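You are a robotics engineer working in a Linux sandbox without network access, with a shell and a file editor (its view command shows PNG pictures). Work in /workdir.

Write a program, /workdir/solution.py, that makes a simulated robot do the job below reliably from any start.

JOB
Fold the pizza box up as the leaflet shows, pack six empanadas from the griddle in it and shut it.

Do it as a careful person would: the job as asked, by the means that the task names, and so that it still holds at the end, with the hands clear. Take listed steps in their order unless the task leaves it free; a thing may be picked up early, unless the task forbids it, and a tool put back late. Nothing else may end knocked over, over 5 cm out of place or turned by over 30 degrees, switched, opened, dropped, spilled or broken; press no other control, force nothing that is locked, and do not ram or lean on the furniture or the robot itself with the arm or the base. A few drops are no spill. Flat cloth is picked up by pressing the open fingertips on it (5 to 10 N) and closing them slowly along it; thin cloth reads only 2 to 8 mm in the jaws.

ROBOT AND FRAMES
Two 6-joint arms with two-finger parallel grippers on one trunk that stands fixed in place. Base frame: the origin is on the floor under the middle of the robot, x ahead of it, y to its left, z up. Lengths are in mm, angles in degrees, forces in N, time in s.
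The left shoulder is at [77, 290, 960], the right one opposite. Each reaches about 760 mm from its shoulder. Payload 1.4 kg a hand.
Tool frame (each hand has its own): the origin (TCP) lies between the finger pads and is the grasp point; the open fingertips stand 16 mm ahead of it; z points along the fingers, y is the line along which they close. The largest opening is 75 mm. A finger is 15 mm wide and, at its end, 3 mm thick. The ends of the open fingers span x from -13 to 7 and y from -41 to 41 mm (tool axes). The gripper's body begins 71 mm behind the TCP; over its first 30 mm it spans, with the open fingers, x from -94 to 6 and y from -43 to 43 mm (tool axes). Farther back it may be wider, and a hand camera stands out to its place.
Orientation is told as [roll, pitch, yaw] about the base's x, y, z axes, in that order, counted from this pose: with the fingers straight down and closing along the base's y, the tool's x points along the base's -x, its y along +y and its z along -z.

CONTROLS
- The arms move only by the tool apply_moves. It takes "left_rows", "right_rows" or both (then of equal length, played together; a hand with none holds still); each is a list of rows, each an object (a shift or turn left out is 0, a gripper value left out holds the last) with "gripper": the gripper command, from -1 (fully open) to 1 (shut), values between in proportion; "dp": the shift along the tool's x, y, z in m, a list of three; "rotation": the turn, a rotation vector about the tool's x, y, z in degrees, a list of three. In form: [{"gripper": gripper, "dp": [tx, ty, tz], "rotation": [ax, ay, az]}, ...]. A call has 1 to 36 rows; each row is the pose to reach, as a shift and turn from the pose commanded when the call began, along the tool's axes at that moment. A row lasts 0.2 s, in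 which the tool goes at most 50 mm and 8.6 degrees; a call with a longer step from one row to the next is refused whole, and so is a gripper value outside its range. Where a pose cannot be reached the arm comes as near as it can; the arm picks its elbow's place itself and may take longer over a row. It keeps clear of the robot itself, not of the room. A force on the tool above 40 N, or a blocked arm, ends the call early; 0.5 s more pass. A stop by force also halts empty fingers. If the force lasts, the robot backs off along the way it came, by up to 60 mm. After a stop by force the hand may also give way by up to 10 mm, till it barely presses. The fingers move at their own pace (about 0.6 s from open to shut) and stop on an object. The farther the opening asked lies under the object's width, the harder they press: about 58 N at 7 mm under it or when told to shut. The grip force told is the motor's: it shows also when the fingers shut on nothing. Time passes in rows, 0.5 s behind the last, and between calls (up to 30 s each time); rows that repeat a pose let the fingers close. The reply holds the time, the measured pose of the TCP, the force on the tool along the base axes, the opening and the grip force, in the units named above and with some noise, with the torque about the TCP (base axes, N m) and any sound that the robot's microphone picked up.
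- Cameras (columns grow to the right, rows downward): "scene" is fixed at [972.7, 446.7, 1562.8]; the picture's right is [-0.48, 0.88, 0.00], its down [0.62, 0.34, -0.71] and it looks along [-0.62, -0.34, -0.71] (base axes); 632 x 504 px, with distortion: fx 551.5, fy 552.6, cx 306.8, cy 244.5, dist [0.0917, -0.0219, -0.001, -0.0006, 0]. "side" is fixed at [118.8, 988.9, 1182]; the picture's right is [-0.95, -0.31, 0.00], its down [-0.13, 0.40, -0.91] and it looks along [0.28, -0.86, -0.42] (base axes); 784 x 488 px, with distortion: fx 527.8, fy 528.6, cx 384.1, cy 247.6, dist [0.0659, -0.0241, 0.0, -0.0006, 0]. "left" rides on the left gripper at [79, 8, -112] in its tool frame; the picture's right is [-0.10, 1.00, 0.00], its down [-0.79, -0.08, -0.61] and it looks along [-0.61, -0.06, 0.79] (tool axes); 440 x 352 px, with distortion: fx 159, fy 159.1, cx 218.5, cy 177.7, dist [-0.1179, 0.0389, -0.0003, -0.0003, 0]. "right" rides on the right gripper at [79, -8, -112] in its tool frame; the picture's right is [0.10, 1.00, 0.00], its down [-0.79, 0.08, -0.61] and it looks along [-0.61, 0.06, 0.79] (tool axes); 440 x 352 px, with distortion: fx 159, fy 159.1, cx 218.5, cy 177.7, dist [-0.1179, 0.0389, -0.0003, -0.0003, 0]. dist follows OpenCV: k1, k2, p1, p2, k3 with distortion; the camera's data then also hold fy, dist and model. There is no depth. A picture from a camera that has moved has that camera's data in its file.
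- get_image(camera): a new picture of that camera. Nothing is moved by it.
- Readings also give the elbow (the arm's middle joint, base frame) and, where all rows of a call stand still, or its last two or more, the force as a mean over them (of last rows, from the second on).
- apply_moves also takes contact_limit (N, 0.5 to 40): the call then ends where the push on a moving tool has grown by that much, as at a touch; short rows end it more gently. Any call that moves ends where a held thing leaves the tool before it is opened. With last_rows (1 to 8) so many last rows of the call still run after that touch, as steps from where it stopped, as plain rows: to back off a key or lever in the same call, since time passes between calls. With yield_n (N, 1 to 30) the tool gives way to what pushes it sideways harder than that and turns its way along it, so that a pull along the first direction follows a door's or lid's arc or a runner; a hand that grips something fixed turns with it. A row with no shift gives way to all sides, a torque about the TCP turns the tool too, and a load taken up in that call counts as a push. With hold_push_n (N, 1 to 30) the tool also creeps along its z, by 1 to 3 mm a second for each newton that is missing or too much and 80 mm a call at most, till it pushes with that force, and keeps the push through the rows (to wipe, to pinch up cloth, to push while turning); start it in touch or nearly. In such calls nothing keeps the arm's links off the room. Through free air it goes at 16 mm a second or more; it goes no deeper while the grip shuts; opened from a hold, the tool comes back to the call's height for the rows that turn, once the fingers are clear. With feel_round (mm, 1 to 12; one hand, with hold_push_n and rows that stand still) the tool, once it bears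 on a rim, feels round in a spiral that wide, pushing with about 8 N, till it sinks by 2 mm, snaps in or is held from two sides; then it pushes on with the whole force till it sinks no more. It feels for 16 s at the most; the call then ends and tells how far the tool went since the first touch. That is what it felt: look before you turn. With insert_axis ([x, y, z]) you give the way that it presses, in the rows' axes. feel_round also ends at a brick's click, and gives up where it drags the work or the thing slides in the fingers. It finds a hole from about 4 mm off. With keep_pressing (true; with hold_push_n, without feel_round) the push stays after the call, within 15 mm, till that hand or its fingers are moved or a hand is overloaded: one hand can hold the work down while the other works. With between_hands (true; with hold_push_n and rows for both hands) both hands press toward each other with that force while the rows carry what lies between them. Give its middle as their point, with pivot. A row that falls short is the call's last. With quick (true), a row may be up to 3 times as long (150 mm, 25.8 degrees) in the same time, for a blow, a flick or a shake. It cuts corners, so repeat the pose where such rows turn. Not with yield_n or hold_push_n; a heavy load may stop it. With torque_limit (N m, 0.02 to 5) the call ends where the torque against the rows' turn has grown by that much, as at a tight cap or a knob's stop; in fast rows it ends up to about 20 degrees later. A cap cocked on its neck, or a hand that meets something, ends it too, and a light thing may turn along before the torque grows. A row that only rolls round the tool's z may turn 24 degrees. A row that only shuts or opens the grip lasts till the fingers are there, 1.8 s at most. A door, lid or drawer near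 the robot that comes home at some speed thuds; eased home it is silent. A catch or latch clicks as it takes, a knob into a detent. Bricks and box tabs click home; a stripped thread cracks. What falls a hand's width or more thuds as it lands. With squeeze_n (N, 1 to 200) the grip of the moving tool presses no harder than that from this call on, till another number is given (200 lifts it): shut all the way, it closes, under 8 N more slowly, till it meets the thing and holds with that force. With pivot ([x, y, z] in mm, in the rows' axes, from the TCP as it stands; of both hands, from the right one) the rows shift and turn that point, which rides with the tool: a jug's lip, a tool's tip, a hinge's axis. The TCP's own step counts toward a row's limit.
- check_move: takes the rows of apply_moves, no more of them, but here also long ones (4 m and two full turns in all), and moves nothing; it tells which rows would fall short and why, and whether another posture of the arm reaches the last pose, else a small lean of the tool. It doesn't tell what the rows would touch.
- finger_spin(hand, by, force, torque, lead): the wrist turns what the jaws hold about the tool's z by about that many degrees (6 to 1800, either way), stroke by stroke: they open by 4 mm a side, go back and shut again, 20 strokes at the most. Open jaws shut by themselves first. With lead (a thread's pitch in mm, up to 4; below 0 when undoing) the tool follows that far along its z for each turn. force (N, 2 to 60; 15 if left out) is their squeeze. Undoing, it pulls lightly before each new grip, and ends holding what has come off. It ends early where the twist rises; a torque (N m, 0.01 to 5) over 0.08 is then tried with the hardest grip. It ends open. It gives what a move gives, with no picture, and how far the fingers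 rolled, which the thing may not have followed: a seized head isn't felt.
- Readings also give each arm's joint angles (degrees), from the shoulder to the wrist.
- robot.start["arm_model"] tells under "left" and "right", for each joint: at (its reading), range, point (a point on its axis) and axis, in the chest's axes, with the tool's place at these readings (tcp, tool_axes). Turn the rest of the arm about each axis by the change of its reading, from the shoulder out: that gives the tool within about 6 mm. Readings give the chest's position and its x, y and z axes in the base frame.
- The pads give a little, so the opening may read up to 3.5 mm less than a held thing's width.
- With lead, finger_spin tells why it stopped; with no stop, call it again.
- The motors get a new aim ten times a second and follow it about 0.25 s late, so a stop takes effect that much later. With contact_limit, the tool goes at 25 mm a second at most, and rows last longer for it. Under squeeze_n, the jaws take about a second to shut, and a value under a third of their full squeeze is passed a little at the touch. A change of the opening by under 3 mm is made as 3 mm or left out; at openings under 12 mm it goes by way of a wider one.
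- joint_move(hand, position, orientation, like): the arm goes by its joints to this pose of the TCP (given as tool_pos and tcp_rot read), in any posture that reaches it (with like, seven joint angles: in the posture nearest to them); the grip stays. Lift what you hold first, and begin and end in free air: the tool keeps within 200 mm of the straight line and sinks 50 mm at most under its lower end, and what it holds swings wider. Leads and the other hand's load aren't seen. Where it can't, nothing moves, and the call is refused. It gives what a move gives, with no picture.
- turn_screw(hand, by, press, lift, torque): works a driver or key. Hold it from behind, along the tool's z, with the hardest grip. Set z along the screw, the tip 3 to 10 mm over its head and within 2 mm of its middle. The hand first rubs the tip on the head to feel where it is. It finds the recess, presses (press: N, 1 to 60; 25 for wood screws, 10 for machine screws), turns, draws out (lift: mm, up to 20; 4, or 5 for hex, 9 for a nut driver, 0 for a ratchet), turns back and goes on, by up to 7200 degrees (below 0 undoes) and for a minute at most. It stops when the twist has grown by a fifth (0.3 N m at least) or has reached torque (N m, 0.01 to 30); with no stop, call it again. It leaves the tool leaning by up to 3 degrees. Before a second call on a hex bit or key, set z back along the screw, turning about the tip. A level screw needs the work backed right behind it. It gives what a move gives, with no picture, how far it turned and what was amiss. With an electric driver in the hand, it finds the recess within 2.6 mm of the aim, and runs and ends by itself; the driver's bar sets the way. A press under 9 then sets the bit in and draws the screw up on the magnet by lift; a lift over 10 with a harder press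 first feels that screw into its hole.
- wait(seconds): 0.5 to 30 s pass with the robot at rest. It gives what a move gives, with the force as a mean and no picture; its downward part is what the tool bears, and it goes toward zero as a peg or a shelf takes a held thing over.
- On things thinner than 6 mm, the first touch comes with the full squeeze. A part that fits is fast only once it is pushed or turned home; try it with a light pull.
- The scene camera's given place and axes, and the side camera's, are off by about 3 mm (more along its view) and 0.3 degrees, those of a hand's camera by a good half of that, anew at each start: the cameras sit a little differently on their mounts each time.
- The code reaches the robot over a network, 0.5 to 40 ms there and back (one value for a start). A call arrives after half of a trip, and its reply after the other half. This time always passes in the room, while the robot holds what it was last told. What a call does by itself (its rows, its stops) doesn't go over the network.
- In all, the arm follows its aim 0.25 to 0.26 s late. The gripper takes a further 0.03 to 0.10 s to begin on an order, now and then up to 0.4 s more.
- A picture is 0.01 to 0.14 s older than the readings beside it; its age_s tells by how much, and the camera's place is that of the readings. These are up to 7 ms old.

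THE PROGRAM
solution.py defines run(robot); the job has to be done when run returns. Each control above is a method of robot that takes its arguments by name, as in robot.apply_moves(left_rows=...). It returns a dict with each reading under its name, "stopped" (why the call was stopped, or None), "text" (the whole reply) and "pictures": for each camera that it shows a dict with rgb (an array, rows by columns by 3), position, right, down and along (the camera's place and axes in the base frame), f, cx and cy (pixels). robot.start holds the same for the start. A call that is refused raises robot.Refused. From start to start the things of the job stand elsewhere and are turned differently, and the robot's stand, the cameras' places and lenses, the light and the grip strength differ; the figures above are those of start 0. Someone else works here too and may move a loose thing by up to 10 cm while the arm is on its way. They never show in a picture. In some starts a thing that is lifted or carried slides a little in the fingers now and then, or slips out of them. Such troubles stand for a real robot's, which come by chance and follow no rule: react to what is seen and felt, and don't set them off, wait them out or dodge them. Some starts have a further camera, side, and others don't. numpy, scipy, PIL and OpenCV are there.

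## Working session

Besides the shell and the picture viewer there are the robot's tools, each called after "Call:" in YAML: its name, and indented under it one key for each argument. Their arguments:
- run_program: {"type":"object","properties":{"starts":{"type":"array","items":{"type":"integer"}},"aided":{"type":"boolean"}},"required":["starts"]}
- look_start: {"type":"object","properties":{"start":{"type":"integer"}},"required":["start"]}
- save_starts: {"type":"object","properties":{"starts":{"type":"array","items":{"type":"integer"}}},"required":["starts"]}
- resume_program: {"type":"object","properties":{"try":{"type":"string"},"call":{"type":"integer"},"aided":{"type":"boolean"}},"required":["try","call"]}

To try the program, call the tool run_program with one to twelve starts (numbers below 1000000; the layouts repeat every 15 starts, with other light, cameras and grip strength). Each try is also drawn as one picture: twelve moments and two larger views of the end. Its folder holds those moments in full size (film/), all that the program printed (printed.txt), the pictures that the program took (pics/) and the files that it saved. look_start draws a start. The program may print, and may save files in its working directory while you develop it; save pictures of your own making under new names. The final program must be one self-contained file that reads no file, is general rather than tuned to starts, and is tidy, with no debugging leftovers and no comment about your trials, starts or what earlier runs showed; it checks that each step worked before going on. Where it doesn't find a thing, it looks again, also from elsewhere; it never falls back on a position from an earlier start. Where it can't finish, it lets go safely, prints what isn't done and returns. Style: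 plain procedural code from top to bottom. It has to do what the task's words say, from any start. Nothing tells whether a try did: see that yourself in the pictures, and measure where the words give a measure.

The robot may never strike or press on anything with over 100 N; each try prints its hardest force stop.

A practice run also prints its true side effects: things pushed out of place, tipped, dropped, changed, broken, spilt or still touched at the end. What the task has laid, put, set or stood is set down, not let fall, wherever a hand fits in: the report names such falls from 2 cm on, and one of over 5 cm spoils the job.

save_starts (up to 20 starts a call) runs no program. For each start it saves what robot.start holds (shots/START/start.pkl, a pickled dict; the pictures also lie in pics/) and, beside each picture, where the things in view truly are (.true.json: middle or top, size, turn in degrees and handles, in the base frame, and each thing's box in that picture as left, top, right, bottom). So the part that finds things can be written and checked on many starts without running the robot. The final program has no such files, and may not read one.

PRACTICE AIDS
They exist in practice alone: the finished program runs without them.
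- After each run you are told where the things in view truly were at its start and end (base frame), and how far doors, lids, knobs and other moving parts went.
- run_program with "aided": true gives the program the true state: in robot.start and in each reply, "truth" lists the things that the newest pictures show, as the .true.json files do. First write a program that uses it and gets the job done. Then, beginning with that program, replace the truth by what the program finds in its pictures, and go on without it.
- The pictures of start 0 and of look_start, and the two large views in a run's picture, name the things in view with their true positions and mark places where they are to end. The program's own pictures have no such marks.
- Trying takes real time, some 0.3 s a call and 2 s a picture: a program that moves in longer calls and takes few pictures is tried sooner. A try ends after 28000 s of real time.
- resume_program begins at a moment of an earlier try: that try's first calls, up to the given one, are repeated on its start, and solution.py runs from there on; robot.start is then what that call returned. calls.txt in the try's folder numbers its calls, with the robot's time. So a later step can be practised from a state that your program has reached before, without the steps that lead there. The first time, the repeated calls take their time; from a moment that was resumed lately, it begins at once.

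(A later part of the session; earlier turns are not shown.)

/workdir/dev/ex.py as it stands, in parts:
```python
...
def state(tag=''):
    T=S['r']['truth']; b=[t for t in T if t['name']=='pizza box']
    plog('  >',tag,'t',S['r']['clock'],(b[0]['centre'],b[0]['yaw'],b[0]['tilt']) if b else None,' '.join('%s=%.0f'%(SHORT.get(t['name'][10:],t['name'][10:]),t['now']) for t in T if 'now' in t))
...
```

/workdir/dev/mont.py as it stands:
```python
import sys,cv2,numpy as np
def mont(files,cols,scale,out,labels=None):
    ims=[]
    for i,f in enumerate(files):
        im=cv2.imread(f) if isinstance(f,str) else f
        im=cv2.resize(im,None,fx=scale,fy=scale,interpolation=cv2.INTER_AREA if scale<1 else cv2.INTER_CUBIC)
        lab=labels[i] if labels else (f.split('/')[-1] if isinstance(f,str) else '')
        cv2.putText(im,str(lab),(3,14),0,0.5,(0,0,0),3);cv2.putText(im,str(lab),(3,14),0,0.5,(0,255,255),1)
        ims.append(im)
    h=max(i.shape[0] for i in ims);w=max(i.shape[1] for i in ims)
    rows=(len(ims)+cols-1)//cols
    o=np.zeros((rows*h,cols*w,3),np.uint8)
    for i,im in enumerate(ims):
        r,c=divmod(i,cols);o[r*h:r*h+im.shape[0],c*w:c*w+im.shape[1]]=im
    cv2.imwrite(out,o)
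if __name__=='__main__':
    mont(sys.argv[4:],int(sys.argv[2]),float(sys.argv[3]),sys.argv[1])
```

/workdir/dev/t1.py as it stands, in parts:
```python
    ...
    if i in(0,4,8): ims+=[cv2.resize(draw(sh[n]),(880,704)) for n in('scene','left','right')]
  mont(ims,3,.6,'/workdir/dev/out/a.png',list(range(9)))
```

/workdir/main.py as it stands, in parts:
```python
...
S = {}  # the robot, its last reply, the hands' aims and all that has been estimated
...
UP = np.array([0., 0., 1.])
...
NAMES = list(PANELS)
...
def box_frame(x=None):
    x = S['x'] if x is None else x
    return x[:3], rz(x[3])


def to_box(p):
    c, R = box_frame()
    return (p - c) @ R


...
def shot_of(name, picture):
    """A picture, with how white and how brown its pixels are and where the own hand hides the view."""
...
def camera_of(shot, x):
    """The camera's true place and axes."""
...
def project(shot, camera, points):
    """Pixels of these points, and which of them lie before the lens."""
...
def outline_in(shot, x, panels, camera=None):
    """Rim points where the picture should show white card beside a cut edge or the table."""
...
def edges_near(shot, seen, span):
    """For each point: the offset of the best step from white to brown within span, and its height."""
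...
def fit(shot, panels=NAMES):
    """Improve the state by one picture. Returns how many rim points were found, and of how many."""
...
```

```bash
cd /workdir/dev; cat > off.py <<'E'
"offline helpers"
import sys,glob,pickle; sys.path[:0]=['/workdir','/workdir/dev']
import numpy as np,cv2,main
from main import *
from mont import mont
from t1 import draw
np.set_printoptions(precision=1,suppress=True,linewidth=200)
def rundir(r): return glob.glob('/workdir/runs/%s'%r+('' if 'start' in r else '*'))[0]
def load(r):
    d=rundir(r); S.update(pickle.load(open(d+'/state.pkl','rb'))); L=pickle.load(open(d+'/shots.pkl','rb'))
    for l in L: l['dir']=d
    return L
def shot(l,state=True):
    S['reply']=l['reply']
    if state: S['x']=l['x'].copy(); S['cov']=l['cov'].copy()
    return shot_of(l['name'],dict(l['pic'],rgb=cv2.imread('%s/pics/%03d_%s.png'%(l['dir'],l['n'],l['name']))[...,::-1].copy()))
E
cat > t2.py <<'E'
from off import *
import collections
acc=collections.defaultdict(list); ims=[]
for r in('096_start0','096_start1','096_start6','096_start13'):
    L=load(r); m=S['bare']/np.maximum(S['seen'],1); im=np.dstack([m*255,m*255,np.where(S['seen']>0,m*255,128)]).astype(np.uint8)[::-1,::-1].copy(); ims.append(im)
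    x,cov=S['x'].copy(),S['cov'].copy()
    for l in L:
        s=shot(l,False); S['x']=x.copy(); S['cov']=cov+np.diag(np.r_[9,9,9,.3,np.zeros(len(x)-4)]); fit(s); seen=outline_in(s,S['x'],NAMES); o,h=edges_near(s,seen,4)
        cam=camera_of(s,S['x']); P=to_box(seen['points']); t=seen['along']@box_frame()[1]; out=np.cross(UP,seen['along'])
        k=((project(s,cam,seen['points']+out)[0]-seen['pixels'])*seen['normal']).sum(1); ob=(out*np.sign(k)[:,None])@box_frame()[1]
        for p,n,kk,oo,hh,pn in zip(P,ob,abs(k),o,h,seen['panel']):
            if kk>.55: acc[(NAMES[pn].replace('left ','').replace('right ',''),round(n[0]*np.sign(p[0]),1)+0,round(n[1],1)+0,int(p[1]//25*25) if abs(n[0])>.9 else int(abs(p[0])//50*50))].append(oo/kk if hh>10 else np.nan)
for k in sorted(acc): a=np.array(acc[k]); print(k,len(a),'%.0f%%'%(100*np.isfinite(a).mean()),np.nanpercentile(a,[25,50,75]) if np.isfinite(a).any() else '')
L=load('096_start6'); s=shot(L[3],False); u,v=np.meshgrid(np.arange(-170,170,.304),np.arange(-20,-235,-.304)); P=np.dstack([u,v,0*u+3])@box_frame()[1].T+S['x'][:3]
im=cv2.remap(s['picture']['rgb'][...,::-1],project(s,camera_of(s,S['x']),P)[0].astype(np.float32),None,cv2.INTER_CUBIC)
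a=np.vstack([np.hstack(ims[:2]),np.hstack(ims[2:])]); cv2.imwrite('out/a.png',np.vstack([a,cv2.resize(im,(1120,708))[100:]]))
E
python3 t2.py 2>&1 | tail -70
```

```text
[ WARN:0@0.630] global loadsave.cpp:275 findDecoder imread_('/workdir/runs/096_start0/pics/002_left.png'): can't open/read file: check file path/integrity
Traceback (most recent call last):
  File "/workdir/dev/t2.py", line 8, in <module>
    s=shot(l,False); S['x']=x.copy(); S['cov']=cov+np.diag(np.r_[9,9,9,.3,np.zeros(len(x)-4)]); fit(s); seen=outline_in(s,S['x'],NAMES); o,h=edges_near(s,seen,4)
  File "/workdir/dev/off.py", line 16, in shot
    return shot_of(l['name'],dict(l['pic'],rgb=cv2.imread('%s/pics/%03d_%s.png'%(l['dir'],l['n'],l['name']))[...,::-1].copy()))
                                               ~~~~~~~~~~~~~~~~~~~~~~~~~~~~~~~~~~~~~~~~~~~~~~~~~~~~~~~~~~~~~^^^^^^^^^^
TypeError: 'NoneType' object is not subscriptable
```

View /workdir/dev/out/a.png

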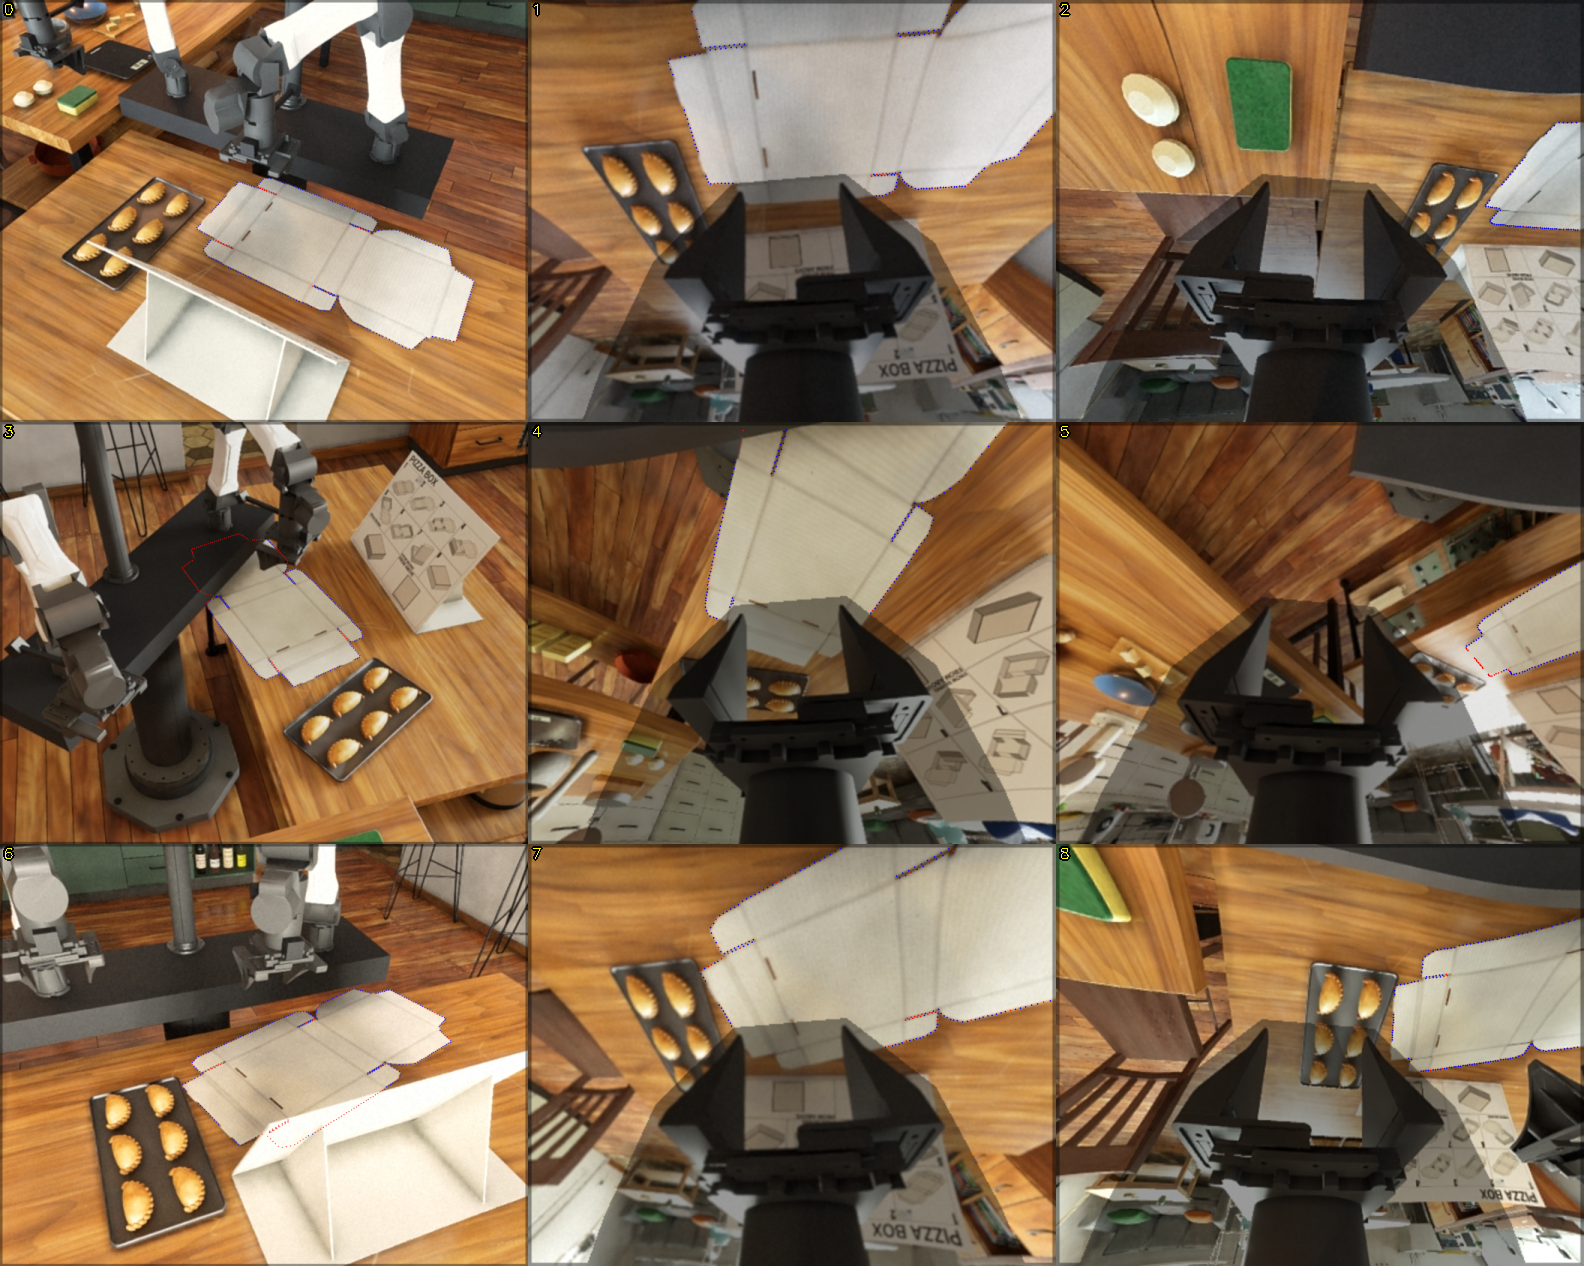

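```bash
cd /workdir/dev; ls ../runs/096_start0/pics | grep png | head -8 | tr '\n' ' '; python3 - <<'E'
import re
s=open('off.py').read()
s=s.replace("    for l in L: l['dir']=d\n","    F=sorted([f for f in glob.glob(d+'/pics/*.png') if not f.split('/')[-1].startswith('000')],key=lambda f:int(f.split('/')[-1].split('_')[0]))[-len(L):]\n    for l,f in zip(L,F): l['file']=f\n")
s=s.replace("cv2.imread('%s/pics/%03d_%s.png'%(l['dir'],l['n'],l['name']))","cv2.imread(l['file'])")
open('off.py','w').write(s)
E
python3 t2.py 2>&1 | tail -70
```

```text
000_left.png 000_right.png 000_scene.png 000_side.png 003_left.png 005_left.png 007_left.png 010_left.png ('back ear', np.float64(-1.0), np.float64(0.0), 100) 127 96% [-0.7 -0.4 -0.1]
('back ear', np.float64(-1.0), np.float64(0.0), 125) 117 95% [-0.7 -0.4 -0.1]
('back ear', np.float64(-1.0), np.float64(0.0), 150) 26 92% [-0.6 -0.4 -0.1]
('back ear', np.float64(0.0), np.float64(-1.0), 100) 1 100% [-1.2 -1.2 -1.2]
('back ear', np.float64(0.0), np.float64(1.0), 100) 104 95% [-0.6 -0.5 -0.3]
('back ear', np.float64(0.9), np.float64(0.4), 100) 65 95% [-0.8 -0.5 -0.3]
('back ear', np.float64(1.0), np.float64(0.0), 100) 112 90% [-0.7 -0.5 -0.2]
('back ear', np.float64(1.0), np.float64(0.0), 125) 59 93% [-0.7 -0.4 -0.3]
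('back wall', np.float64(-1.0), np.float64(0.0), 100) 4 75% [-1.3 -1.2 -1.2]
('back wall', np.float64(-1.0), np.float64(0.0), 125) 3 100% [-0.9 -0.9 -0.8]
('back wall', np.float64(-1.0), np.float64(0.0), 150) 1 100% [-0.8 -0.8 -0.8]
('back wall', np.float64(1.0), np.float64(0.0), 100) 138 96% [-0.2  0.1  0.3]
('back wall', np.float64(1.0), np.float64(0.0), 125) 122 96% [-0.1  0.1  0.3]
('front ear', np.float64(-1.0), np.float64(0.0), -175) 38 95% [-0.5 -0.2  0. ]
('front ear', np.float64(-1.0), np.float64(0.0), -150) 163 82% [-0.9 -0.6 -0.2]
('front ear', np.float64(-1.0), np.float64(0.0), -125) 153 86% [-0.8 -0.3 -0.1]
('front ear', np.float64(0.0), np.float64(-1.0), 100) 142 98% [-0.1  0.2  0.4]
('front ear', np.float64(0.9), np.float64(-0.4), 100) 75 88% [-0.8 -0.5 -0.2]
('front ear', np.float64(1.0), np.float64(0.0), -175) 1 100% [0.1 0.1 0.1]
('front ear', np.float64(1.0), np.float64(0.0), -150) 85 74% [-0.8 -0.6 -0.2]
('front ear', np.float64(1.0), np.float64(0.0), -125) 121 80% [-0.9 -0.7 -0.5]
('front wall', np.float64(1.0), np.float64(0.0), -150) 163 77% [0.5 0.8 1. ]
('front wall', np.float64(1.0), np.float64(0.0), -125) 123 82% [0.4 0.7 1. ]
('inner wall', np.float64(0.0), np.float64(-1.0), 0) 264 97% [-0.4 -0.3 -0.1]
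('inner wall', np.float64(0.0), np.float64(-1.0), 50) 108 99% [-0.4 -0.3 -0.2]
('inner wall', np.float64(1.0), np.float64(0.0), -225) 37 97% [-0.9 -0.7 -0.3]
('inner wall', np.float64(1.0), np.float64(0.0), -200) 163 96% [-0.7 -0.5 -0.3]
('inner wall', np.float64(1.0), np.float64(0.0), -175) 77 100% [-0.5 -0.3 -0.1]
('lid flap', np.float64(0.0), np.float64(1.0), 0) 227 98% [-0.2 -0.1 -0. ]
('lid flap', np.float64(0.0), np.float64(1.0), 50) 123 96% [-0.2 -0.1  0. ]
('lid flap', np.float64(1.0), np.float64(0.2), 325) 22 95% [0.6 0.8 1.1]
('lid flap', np.float64(1.0), np.float64(0.2), 350) 80 92% [0.  0.4 0.7]
('lid flap', np.float64(1.0), np.float64(0.2), 375) 30 100% [-0.6 -0.2 -0. ]
('lid wing', np.float64(0.4), np.float64(0.9), 100) 133 93% [-0.7 -0.4 -0.1]
('lid wing', np.float64(0.5), np.float64(-0.9), 100) 55 87% [-1.6 -1.  -0.6]
('lid wing', np.float64(0.7), np.float64(-0.7), 100) 51 94% [-0.7 -0.5 -0.2]
('lid wing', np.float64(0.8), np.float64(-0.6), 100) 49 92% [-1.1 -0.8 -0.6]
('lid wing', np.float64(0.9), np.float64(-0.4), 175) 20 95% [-1.1 -0.9 -0.7]
('lid wing', np.float64(0.9), np.float64(-0.4), 200) 20 95% [-0.8 -0.5 -0.2]
('lid wing', np.float64(1.0), np.float64(0.0), 200) 49 94% [-0.5 -0.4 -0.2]
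('lid wing', np.float64(1.0), np.float64(0.0), 225) 64 100% [-0.5 -0.3 -0.1]
('lid wing', np.float64(1.0), np.float64(0.0), 250) 51 96% [-0.6 -0.3 -0.1]
('lid wing', np.float64(1.0), np.float64(0.0), 275) 67 96% [-0.6 -0.4 -0.2]
('lid wing', np.float64(1.0), np.float64(0.0), 300) 69 99% [-0.6 -0.5 -0.2]
('side', np.float64(1.0), np.float64(0.0), -100) 69 90% [-0.8 -0.6 -0.3]
('side', np.float64(1.0), np.float64(0.0), -75) 103 90% [-0.7 -0.5 -0.3]
('side', np.float64(1.0), np.float64(0.0), -50) 100 90% [-0.5 -0.4 -0.2]
('side', np.float64(1.0), np.float64(0.0), -25) 96 92% [-0.5 -0.3 -0.2]
('side', np.float64(1.0), np.float64(0.0), 0) 88 92% [-0.6 -0.4 -0.2]
('side', np.float64(1.0), np.float64(0.0), 25) 92 98% [-0.6 -0.4 -0.1]
('side', np.float64(1.0), np.float64(0.0), 50) 94 96% [-0.5 -0.4 -0.1]
('side', np.float64(1.0), np.float64(0.0), 75) 68 99% [-0.6 -0.4 -0.2]
```

View /workdir/dev/out/a.png

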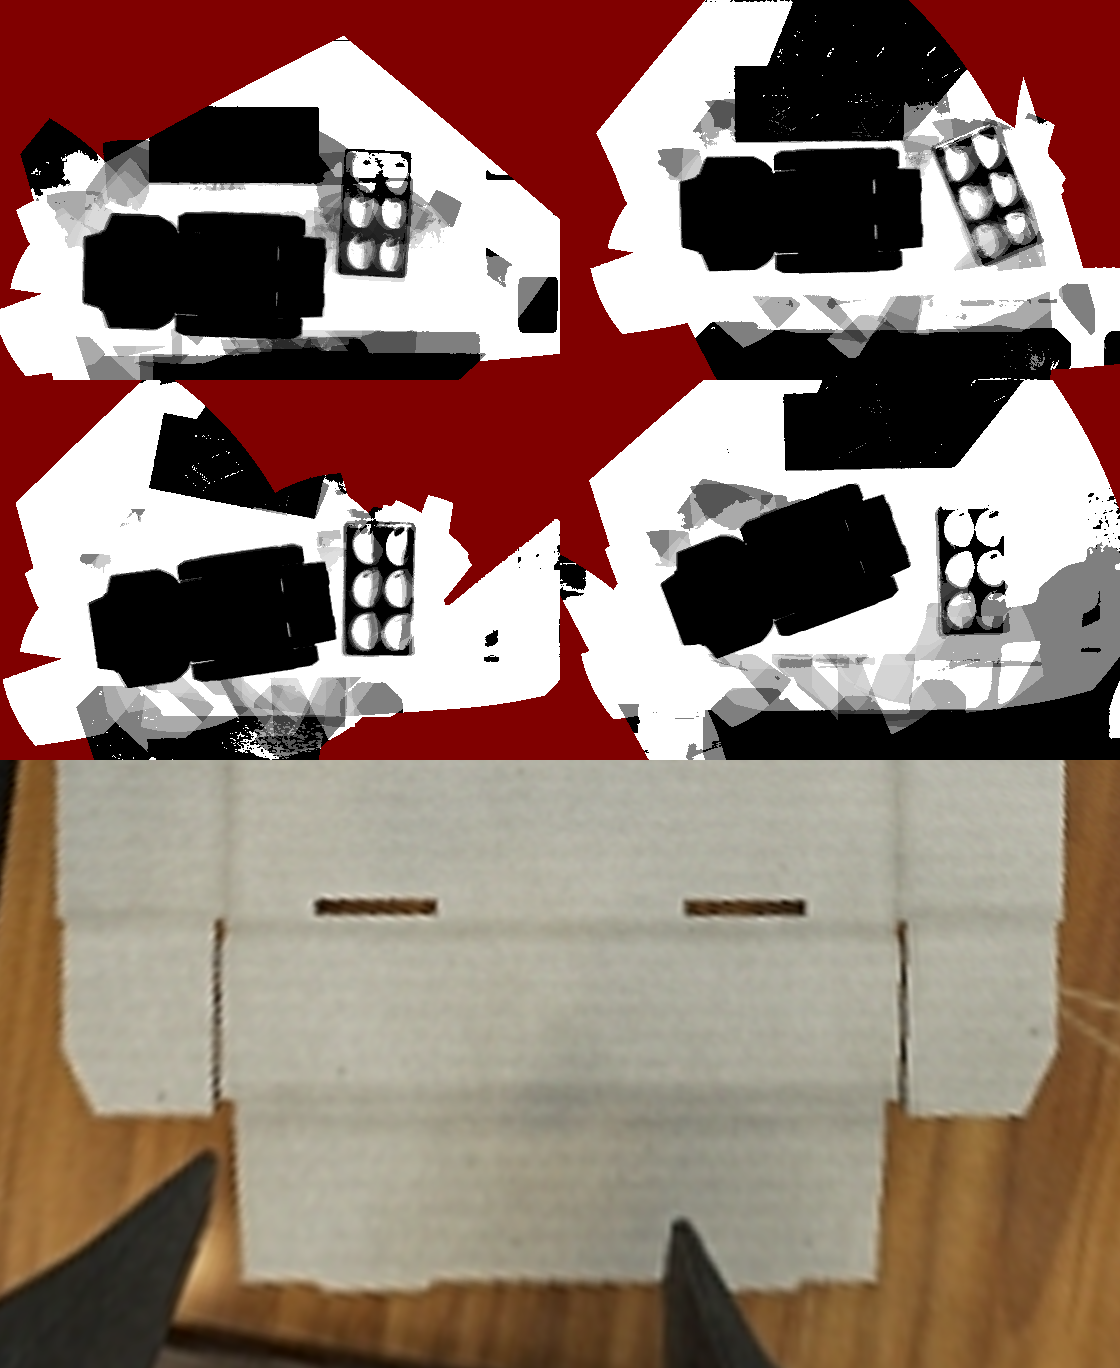

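```bash
cd /workdir/runs; for n in 056 060 064 065; do echo == $n; cut -c1-170 ${n}_start6/log.txt | grep -v '^: *$' | head -34; done
```

```text
== 056
held: r [ -13 -128    3] F[  0   0 -16] w0/41.7 box=394,209,741/7/0
nudged: l [-104   61   38] F[ 6 -1 -2] w0/44.9 GAP26 box=395,209,742/6/0 LS=92
rest: LS=82
--- hingelift
grip: l [101  60  20] F[ 6 -2  0] w2/25.3 RS=91
up: l [95 41 92][98 41 93] F[ 15 -13   7] w4/24.9 GAP31 box=391,201,788/8/25 FW=23 WT=2 RS=89 RFE=81 BW=-3
dw: GAP30 RFE=82
down: l [98 56 47] F[-3  0  1] w2/22.5 box=393,208,759/7/10 FW=10 WT=1 RS=91 RFE=81
pressed: l [98 57 19] F[  6  -1 -20] w2/58.0 box=394,206,741/6/0 FW=8 RFE=79 BW=0
MARK hl /056_start6 142
--- sweep
in: r [  -9 -205    5] F[ 1  3 -3] w0/41.6 
45: r [  -9 -172   64] F[4 5 3] w0/41.6 box=393,207,742/6/0 IW=9 WT=10 RS=90 FW=35 RFE=86
58/10 e[1 3 2] lag[ 1 -1 -1 -2 -2  1]: r [  -9 -145   85] F[0 3 4] w0/41.5 box=393,207,741/6/0 IW=7 WT=8 FW=58 RFE=88
72/10 e[0 1 0] lag[ 1  0 -1 -1 -2  1]: r [ -10 -126   92] F[-1  2  2] w0/41.4 IW=6 WT=7 FW=72 RFE=89
88/12 e[-3  2  6] lag[ 1  0  0  0 -1  1]: r [ -12 -108   90][-13 -97 101] F[ 4  6 -1] w15/0.0 FW=90 LFE=90 RFE=90
90/30 e[-3 -2  0] lag[ 1  1  0  1 -1  0]: r [ -13 -107   71][-13 -85  92] F[ 4  7 -5] w30/0.0 IW=13 WT=17 FW=91 LFE=92
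90/50 e[-3 -2  1] lag[1 2 0 3 0 0]: r [ -13 -104   55][-13 -73  83] F[ 6  9 -7] w42/0.2 WT=37 LFE=94 RFE=91
: RFE=92
90/70 e[-1 -3  2] lag[ 1  3  1  4  1 -1]: r [ -11 -105   45][-11 -65  73] F[  4   7 -10] w48/2.7 WT=54 LFE=98
90/90 e[ 0 -5 -9] lag[ 0  3  1  4  2 -1]: r [ -11 -106   24][-10 -64  47] F[ 2  3 -7] w48/0.9 WT=92 FW=90 LFE=95 RFE=90 LS=90
: WT=95 IW=12 LFE=94
MARK roll /056_start6 168
phi105 e[ 0 -3 -6] lag[ 0  3  1  4  1 -1]: r [ -11 -107   24][-10 -66  42] F[ 9 10 -7] w44/1.2 WT=98 IW=15 RS=91 LFE=92
phi120 e[-2  0 -8] lag[1 3 1 4 0 0]: r [ -12 -104   20][-12 -66  31] F[ 2  3 -6] w40/0.7 IW=33 WT=97 LFE=91
phi135 e[-3  1 -6] lag[ 1  3  1  2 -2  0]: r [ -13 -103   19][-13 -69  26] F[ 5  8 -5] w34/2.1 GAP38 IW=42 WT=98
phi150 e[-2  0 -4] lag[ 1  2  0 -1 -3  0]: r [ -12 -101   20][-12 -75  23] F[ 7 12 -4] w26/3.2 GAP31 IW=56 LFE=90
phi165 e[-1  4  0] lag[ 1  1 -1 -2 -3  1]: r [ -12 -101   22][-11 -79  22] F[-1  4 -3] w22/15.7 GAP24 IW=62 WT=97
shut: r [ -11 -102   22][-11 -84  22] F[-6 -5 -3] w18/47.7 GAP26 box=393,208,741/6/0 IW=81 FW=89 WT=84
open: r [  -8 -113   23][ -8 -73  24] F[-7 -9 -1] w40/0.2 GAP26 IW=64 FW=88 LFE=89
rest: GAP38 IW=40 WT=56 FW=52 LFE=86 RFE=88
== 060
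110: r [ -13 -101   31][-13 -53  32] F[ 4 10 -5] w48/0.6 GAP25 IW=23 WT=98 RS=91 LFE=92
   (left the tool, row 5)
135: r [ -12 -103   26][-12 -62  24] F[  5  12 -11] w41/1.6 GAP19 IW=38 LFE=90
low: r [ -11 -102   18][-11 -71  17] F[  8  15 -16] w31/2.5 GAP18 IW=53
low: r [ -13 -103    7][-13 -72   6] F[  5  11 -17] w31/2.0 GAP15 IW=56
shut: r [  -9 -101   13][ -8 -93  13] F[-4 -2 -2] w8/57.2 GAP23 box=393,209,743/6/1 IW=110 WT=70 LS=88
open: r [   7 -116   41][  8 -81  41] F[ 7 10 -7] w34/0.0 GAP34 box=393,209,741/6/0 IW=109
rest: IW=108
MARK locked /060_start6 181
== 064
in: r [ -10 -112   16][ -9 -82  16] F[ -8 -11  -2] w30/0.1 box=393,209,742/6/0 RS=90
in FW 89.8 WT 69.7 IW 108.4 30.4 0.1 []
12 FW 90.0 WT 73.1 IW 106.0 9.9 8.9 []
12 FW 89.9 WT 74.1 IW 105.0 9.9 8.7 []
16 FW 90.2 WT 74.4 IW 104.8 9.9 16.5 []
16 FW 90.2 WT 74.4 IW 104.8 9.9 16.2 []
16 FW 90.2 WT 74.4 IW 104.8 9.9 16.3 []
20 FW 90.2 WT 74.6 IW 104.7 9.9 16.7 []
20 FW 90.2 WT 74.6 IW 104.7 9.9 16.5 []
20 FW 90.2 WT 74.7 IW 104.6 9.9 16.6 []
24 FW 90.1 WT 76.0 IW 104.3 9.0 19.7 []
24 FW 90.0 WT 76.1 IW 104.2 9.0 22.6 []
24 FW 90.0 WT 76.2 IW 104.1 9.0 23.2 []
28 FW 90.0 WT 76.2 IW 104.1 8.8 28.2 []
28 FW 90.0 WT 76.2 IW 104.1 8.8 28.2 []
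32 FW 90.0 WT 76.3 IW 104.1 8.8 28.3 []
32 FW 89.9 WT 76.3 IW 104.0 8.8 27.9 []
40 FW 89.9 WT 76.3 IW 104.0 8.8 34.1 []
200 FW 89.8 WT 76.6 IW 103.8 8.6 58.0 []
open: r [ -14 -117   10][-14 -87   9] F[3 3 0] w30/0.1 box=393,206,742/6/0 IW=102 WT=77 RS=89 LS=89
open FW 89.6 WT 77.1 IW 101.9 29.5 0.1 []
MARK clicked /064_start6 206
== 065
land: l [ 56 -96  57] F[ 3 -3 -1] w0/40.9 
land FW 89.6 WT 77.1 IW 101.9 []
8: l [ 55 -97  54] F[ 1 -1 -8] w0/41.1 WT=81 IW=98 heard: click, click
8 FW 89.5 WT 80.7 IW 98.4 ['heard: click, click']
14: l [ 55 -96  53] F[  5  -4 -13] w0/40.7 
14 FW 89.5 WT 81.0 IW 98.1 []
20: l [ 54 -96  52] F[  5  -4 -19] w0/40.6 WT=84 IW=95
20 FW 89.5 WT 84.4 IW 94.8 []
26: l [ 54 -96  51] F[  4  -4 -25] w0/40.5 WT=90 IW=89
26 FW 89.6 WT 90.5 IW 88.7 []
rest FW 89.4 WT 90.5 IW 88.7 []
None: l [-31 -95  89] F[0 0 0] w0/40.7 GAP25 FW=89 LBE=78 left hand out of reach, : row 4 (row 4: the arm would meet the other arm; short by 7.0 mm and 0.0 degrees)
```

```bash
cd /workdir/runs; cut -c1-190 093_start6/log.txt | grep -v '^: *$' | tail -48
```

```text
6
(37.8, 12.4) (37.2, 13.8)
   (left the tool, row 0)
(35.6, 11.5) (35.6, 11.2)
(37.4, 9.9) (37.4, 10.0)
   (left the tool, row 0)
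(36.1, 0.1) (36.1, 0.0)
(37.2, 12.3) (37.2, 12.3)
(36.1, 17.2) (36.7, 5.8)
packed: box=390,58,741/2/0
MARK packed2 /093_start6 473
stop: r [  -2 -106   20] F[ 1  1 -2] w0/44.7 lid flap=57
grip: l [ 12 357  21] F[-2 -4  0] w2/24.7 lid flap=56
28: l [ 12 317 133] F[-1 -2  2] w2/24.5 box=390,58,742/2/0 LID=13
56: l [ 11 230 219] F[ 3 -2  1] w2/25.2 lid flap=55
: box=390,58,741/2/0
85: l [ 10 118 256] F[  5 -10   3] w2/25.0 lid flap=48
dwell: LID=12
back: l [ 13 301 163] F[-3  1 -3] w2/24.6 box=391,59,741/2/0 lid flap=58 LID=0
rest: 
MARK lifted /093_start6 495
behind: l [ 22 328  65] F[-3 -9  1] w0/40.6 LID=-1
(25, 5, 55, 35): l [ 25 293 102] F[-1 -2  1] w0/40.1 
(45, 10, 48, 45): l [ 27 223 170] F[ 1 -4  1] w0/40.1 LID=4
(65, 14, 35, 55): l [  5 152 186] F[ 4 -2  3] w0/40.6 box=390,59,741/2/0 LID=7
(82, 18, 20, 60): l [  4  86 192] F[ 7 -4  4] w0/40.5 LID=8
(90, 25, 8, 60): l [  4  48 182] F[ 3 -5  2] w0/40.2 LID=23
138: l [  7  20 125] F[-7  4 -3] w0/40.1 LID=49 BW=91
150: l [ 5 36 95] F[ 2  1 -4] w0/40.4 LID=59
MARK ajar /093_start6 526
over: r [  -2 -104  115][ -1 -29 114] F[-1 -3 -1] w75/0.0 lid flap=61 LID=67
stop: l [ -1 103  41] F[ 5 -3 -1] w0/40.3 
th22 e[-1  5  1] lag[ 1  0  0 -2 -2  1]: r [ -1 -87 105][ -2 -12 106] F[-3 -1 -3] w75/0.0 BW=90 lid flap=89 LID=68
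: lid flap=90
th20 e[-1  5 -1] lag[ 1  0  0 -3 -2  1]: r [ -1 -79  96][-1 -4 99] F[-1  1 -3] w75/0.0 BW=88 lid flap=107 LID=72
th17 e[-1  5 -1] lag[ 1  1  0 -3 -2  1]: r [ -1 -79  86][-1 -5 91] F[-2 -1 -3] w75/0.0 BW=86 lid flap=108 LID=78 LBE=92 RBE=92
: lid flap=107
th13 e[-1  5  0] lag[ 0  0  0 -3 -2  0]: r [ -1 -82  74][-1 -7 82] F[-6 -4 -4] w75/0.3 lid flap=108 LID=82 LBE=89 RBE=89
th9 e[0 6 5] lag[ 0  0  1 -2  0  0]: r [  0 -84  66][  0 -10  76] F[-4 -4 -4] w75/0.2 BW=87 LID=84
th7 e[0 7 5] lag[ 0  0  1 -1  1  0]: r [  0 -85  63][  0 -11  74] F[ 2  0 -4] w75/0.2 LID=85 RW=91
off: r [  -5 -131   61][ -5 -56  62] F[-5 -4  1] w75/0.1 box=390,54,741/2/0 BW=90 lid flap=92 LBE=90 RBE=90 LID=88
home: r [  -9 -149   54][ -9 -74  52] F[-3 -3 -8] w75/0.0 lid flap=89 LID=92
dwell: 
rest: lid flap=88
later: 
```

```bash
cd /workdir; ls; ls src dev; cat build; wc -l src/* dev/*.py; cat src/a_model.py
```

```text
__pycache__
build
dev
dry
lg
main.py
pics
runs
shots
solution.py
src
start0
dev:
__pycache__
base.py
cal6.py
calfit.py
clear.npy
clear.py
ex.py
f2.py
f3.py
f4.py
fold.py
fric.py
front.py
geo.py
k2.py
kfit.py
lag.py
marks
model.py
mont.py
off.py
out
pnp.py
t.py
t1.py
t2.py
tipv.py
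top.py
w.py
x6.pkl

src:
a_model.py
b_sight.py
c_motion.py
d_survey.py
z_run.py
#!/bin/sh
cd /workdir; cat src/[a-z]_*.py > main.py; python3 -m pyflakes main.py 2>/dev/null; python3 -c "import main"
   200 src/a_model.py
   329 src/b_sight.py
   137 src/c_motion.py
    65 src/d_survey.py
     6 src/z_run.py
   117 dev/base.py
    28 dev/cal6.py
    30 dev/calfit.py
    27 dev/clear.py
    99 dev/ex.py
    75 dev/f2.py
   186 dev/f3.py
   102 dev/f4.py
   186 dev/fold.py
    15 dev/fric.py
   215 dev/front.py
    47 dev/geo.py
    10 dev/k2.py
    20 dev/kfit.py
    15 dev/lag.py
    48 dev/model.py
    17 dev/mont.py
    17 dev/off.py
    59 dev/pnp.py
    16 dev/t.py
    24 dev/t1.py
    16 dev/t2.py
     6 dev/tipv.py
    18 dev/top.py
    82 dev/w.py
  2212 total
"""Fold a flat pizza box, pack six empanadas from the griddle in it and shut it.

Lengths are in mm, angles in degrees, forces in N. The box frame has its origin on the table under
the middle of the box's base, u toward its right side, v toward its lid and z up.
"""
import re

import cv2
import numpy as np
from scipy.spatial.transform import Rotation

S = {}  # the robot, its last reply, the hands' aims and all that has been estimated


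class Trouble(Exception):
    """A move or a step did not go as planned."""


# ---------------------------------------------------------------- geometry

UP = np.array([0., 0., 1.])
DOWN = -UP
FINGERS_DOWN = np.diag([-1., 1., -1.])


def sin(a):
    return np.sin(np.radians(a))


def cos(a):
    return np.cos(np.radians(a))


def atan(y, x):
    return np.degrees(np.arctan2(y, x))


def vec(*a):
    return np.array(a, float)


def unit(a):
    return a / np.maximum(np.linalg.norm(a, axis=-1, keepdims=True), 1e-9)


def rx(a):
    return np.array([[1, 0, 0], [0, cos(a), -sin(a)], [0, sin(a), cos(a)]])


def ry(a):
    return np.array([[cos(a), 0, sin(a)], [0, 1, 0], [-sin(a), 0, cos(a)]])


def rz(a):
    return np.array([[cos(a), -sin(a), 0], [sin(a), cos(a), 0], [0, 0, 1]])


def turned(rotvec):
    return Rotation.from_rotvec(rotvec, degrees=True).as_matrix()


def turn_of(R):
    return Rotation.from_matrix(R).as_rotvec(degrees=True)


def ori(heading=0, roll=0, pitch=0):
    """Tool axes: fingers down, pitched in the pads' plane, rolled across it, then headed."""
    return rz(heading) @ rx(roll) @ ry(pitch) @ FINGERS_DOWN


# ---------------------------------------------------------------- the arms

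HANDS = ('left', 'right')
SIGN = {'left': -1, 'right': 1}
SHOULDER = {'left': vec(60, 300, 960), 'right': vec(60, -300, 960)}
UPPER_ARM, FOREARM, WRIST_TO_TCP = 264, 252.2, vec(44, 0, 166.3)
LOW, HIGH = vec(-148, -88, 25, -88, 2, -118), vec(173, 118, 175, 88, 178, 118)
SPRING = np.radians(vec(80, 80, 80, 10, 10, 10))  # N m a degree
MOST_LAG = 11  # a joint that lags much more counts as blocked
TIP = 16       # from the TCP to the fingertips


def links(hand, q):
    """The TCP, the tool's axes, and a point and the axis of each joint."""
    m = SIGN[hand]
    A = rz(m * q[0])
    shoulder = SHOULDER[hand] + 20 * A[:, 0]
    elbow = shoulder + UPPER_ARM * (A @ ry(q[1]))[:, 2]
    wrist = elbow + FOREARM * (A @ ry(q[1] + q[2] - 13.75))[:, 2]
    B = A @ ry(q[1] + q[2] + q[3])
    knuckle = wrist + 74 * B[:, 2]
    R = B @ rx(m * (q[4] - 90)) @ rz(m * q[5])
    points = np.array([SHOULDER[hand], shoulder, elbow, wrist, knuckle, knuckle])
    axes = np.array([m * UP, A[:, 1], A[:, 1], A[:, 1], m * B[:, 0], m * R[:, 2]])
    return knuckle + R @ WRIST_TO_TCP, R, points, axes


def forward(hand, q):
    return links(hand, q)[:2]


def inverse(hand, p, R):
    m = SIGN[hand]
    d = p - R @ WRIST_TO_TCP - SHOULDER[hand]
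    azimuth = atan(d[1], d[0])
    L = rz(-azimuth) @ R
    side = -np.degrees(np.arcsin(np.clip(L[1, 2], -1, 1)))
    dip = atan(L[0, 2], L[2, 2]) % 360
    rest = (ry(dip) @ rx(side)).T @ L
    r, z = np.hypot(d[0], d[1]) - 20 - 74 * sin(dip), d[2] - 74 * cos(dip)
    bend = (r * r + z * z - UPPER_ARM ** 2 - FOREARM ** 2) / (2 * UPPER_ARM * FOREARM)
    bend = np.degrees(np.arccos(np.clip(bend, -1, 1)))
    lift = atan(r, z) - atan(FOREARM * sin(bend), UPPER_ARM + FOREARM * cos(bend))
    return vec(m * azimuth, lift, bend + 13.75, dip - lift - bend - 13.75, 90 + m * side,
               m * atan(rest[1, 0], rest[0, 0]))


def room(q):
    """Degrees left to the nearest joint limit."""
    return min((q - LOW).min(), (HIGH - q).min())


def lag_for(hand, q, force, torque):
    """How far the soft joints must be driven past q to bear on something like this."""
    p, _, points, axes = links(hand, q)
    return (np.cross(axes, (p - points) / 1000) @ force + axes @ torque) / SPRING


# ---------------------------------------------------------------- the box

def rectangle(u0, u1, v0, v1):
    return [(u0, v0), (u1, v0), (u1, v1), (u0, v1)]


def mirrored(outline, su, sv=1):
    return [(su * u, sv * v) for u, v in outline]


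HALF, WALL, LID_LENGTH, CARD = 101.5, 52.5, 192, 3
EAR = [(104.5, 98.2), (151.5, 98.2), (151.5, 138), (141.5, 158.5), (104.5, 158.5)]
WING = [(97.1, 157), (114, 166), (125, 178), (133, 190), (141, 207), (141, 324), (97.1, 342)]
SIDE = rectangle(HALF, 153.3, -98.2, 98.2)
PANELS = {  # parent, a point and the axis of the crease, outline in the flat blank
    'base': (None, (0, 0), (1, 0), rectangle(-HALF, HALF, -HALF, HALF)),
    'left side': ('base', (-HALF, 0), (0, 1), mirrored(SIDE, -1)),
    'right side': ('base', (HALF, 0), (0, -1), SIDE),
    'left front ear': ('left side', (-128, -98.2), (-1, 0), mirrored(EAR, -1, -1)),
    'right front ear': ('right side', (128, -98.2), (-1, 0), mirrored(EAR, 1, -1)),
    'left back ear': ('left side', (-128, 98.2), (1, 0), mirrored(EAR, -1)),
    'right back ear': ('right side', (128, 98.2), (1, 0), EAR),
    'front wall': ('base', (0, -HALF), (-1, 0), rectangle(-HALF, HALF, -152.7, -HALF)),
    'wall top': ('front wall', (0, -152.7), (-1, 0), rectangle(-99.5, 99.5, -159.3, -152.7)),
    'inner wall': ('wall top', (0, -159.3), (-1, 0),
                   [(-96.5, -209.5), (96.5, -209.5), (99, -159.3), (-99, -159.3)]),
    'back wall': ('base', (0, HALF), (1, 0), rectangle(-HALF, HALF, HALF, 154)),
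    'lid': ('back wall', (0, 154), (1, 0), rectangle(-97.1, 97.1, 154, 346)),
    'left lid wing': ('lid', (-97.1, 250), (0, 1), mirrored(WING, -1)),
    'right lid wing': ('lid', (97.1, 250), (0, -1), WING),
    'lid flap': ('lid', (0, 346), (1, 0), [(-92, 346), (92, 346), (81, 390.3), (-81, 390.3)]),
}
NAMES = list(PANELS)
CREASES = NAMES[1:]


def carried_by(name):
    """This panel and all that hang on it."""
    return [name] + [n for child in CREASES if PANELS[child][0] == name for n in carried_by(child)]


def crease_along(name, a, b):
    """The crease of this panel, or of a child of it, on which the line a-b lies."""
    for crease in CREASES:
        parent, point, axis, _ = PANELS[crease]
        normal = vec(-axis[1], axis[0])
        if name in (crease, parent) and max(abs((a - point) @ normal), abs((b - point) @ normal)) < .5:
            return crease
    return None


def slab_and_rim(name):
    """A panel's bounding planes, which of them are white, and points on the rims of its faces."""
    corners = np.array(PANELS[name][3], float)
    planes, white, rim = [[0, 0, 1, CARD / 2], [0, 0, -1, CARD / 2]], [True, True], []
    for a, b in zip(corners, np.roll(corners, -1, 0)):
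        length, t = np.linalg.norm(b - a), unit(b - a)
        n = vec(t[1], -t[0]) * np.sign(vec(t[1], -t[0]) @ (a - corners.mean(0)))
        crease = crease_along(name, a, b)
        planes.append([*n, 0, n @ a])
        white.append(crease is not None)
        for s in np.linspace(4, length - 4, int(length / 6.5)) if length > 12 else ():
            p = a + s * t
            if not (p[1] < -209 and 36 < abs(p[0]) < 76):  # the tabs stand out here
                rim += [[*p, z, *t, 0, NAMES.index(name), NAMES.index(crease or 'base')]
                        for z in (CARD / 2, -CARD / 2)]
    return np.array(planes), np.array(white), np.array(rim)


SLABS = {name: slab_and_rim(name) for name in NAMES}
RIM = np.vstack([SLABS[name][2] for name in NAMES])
```

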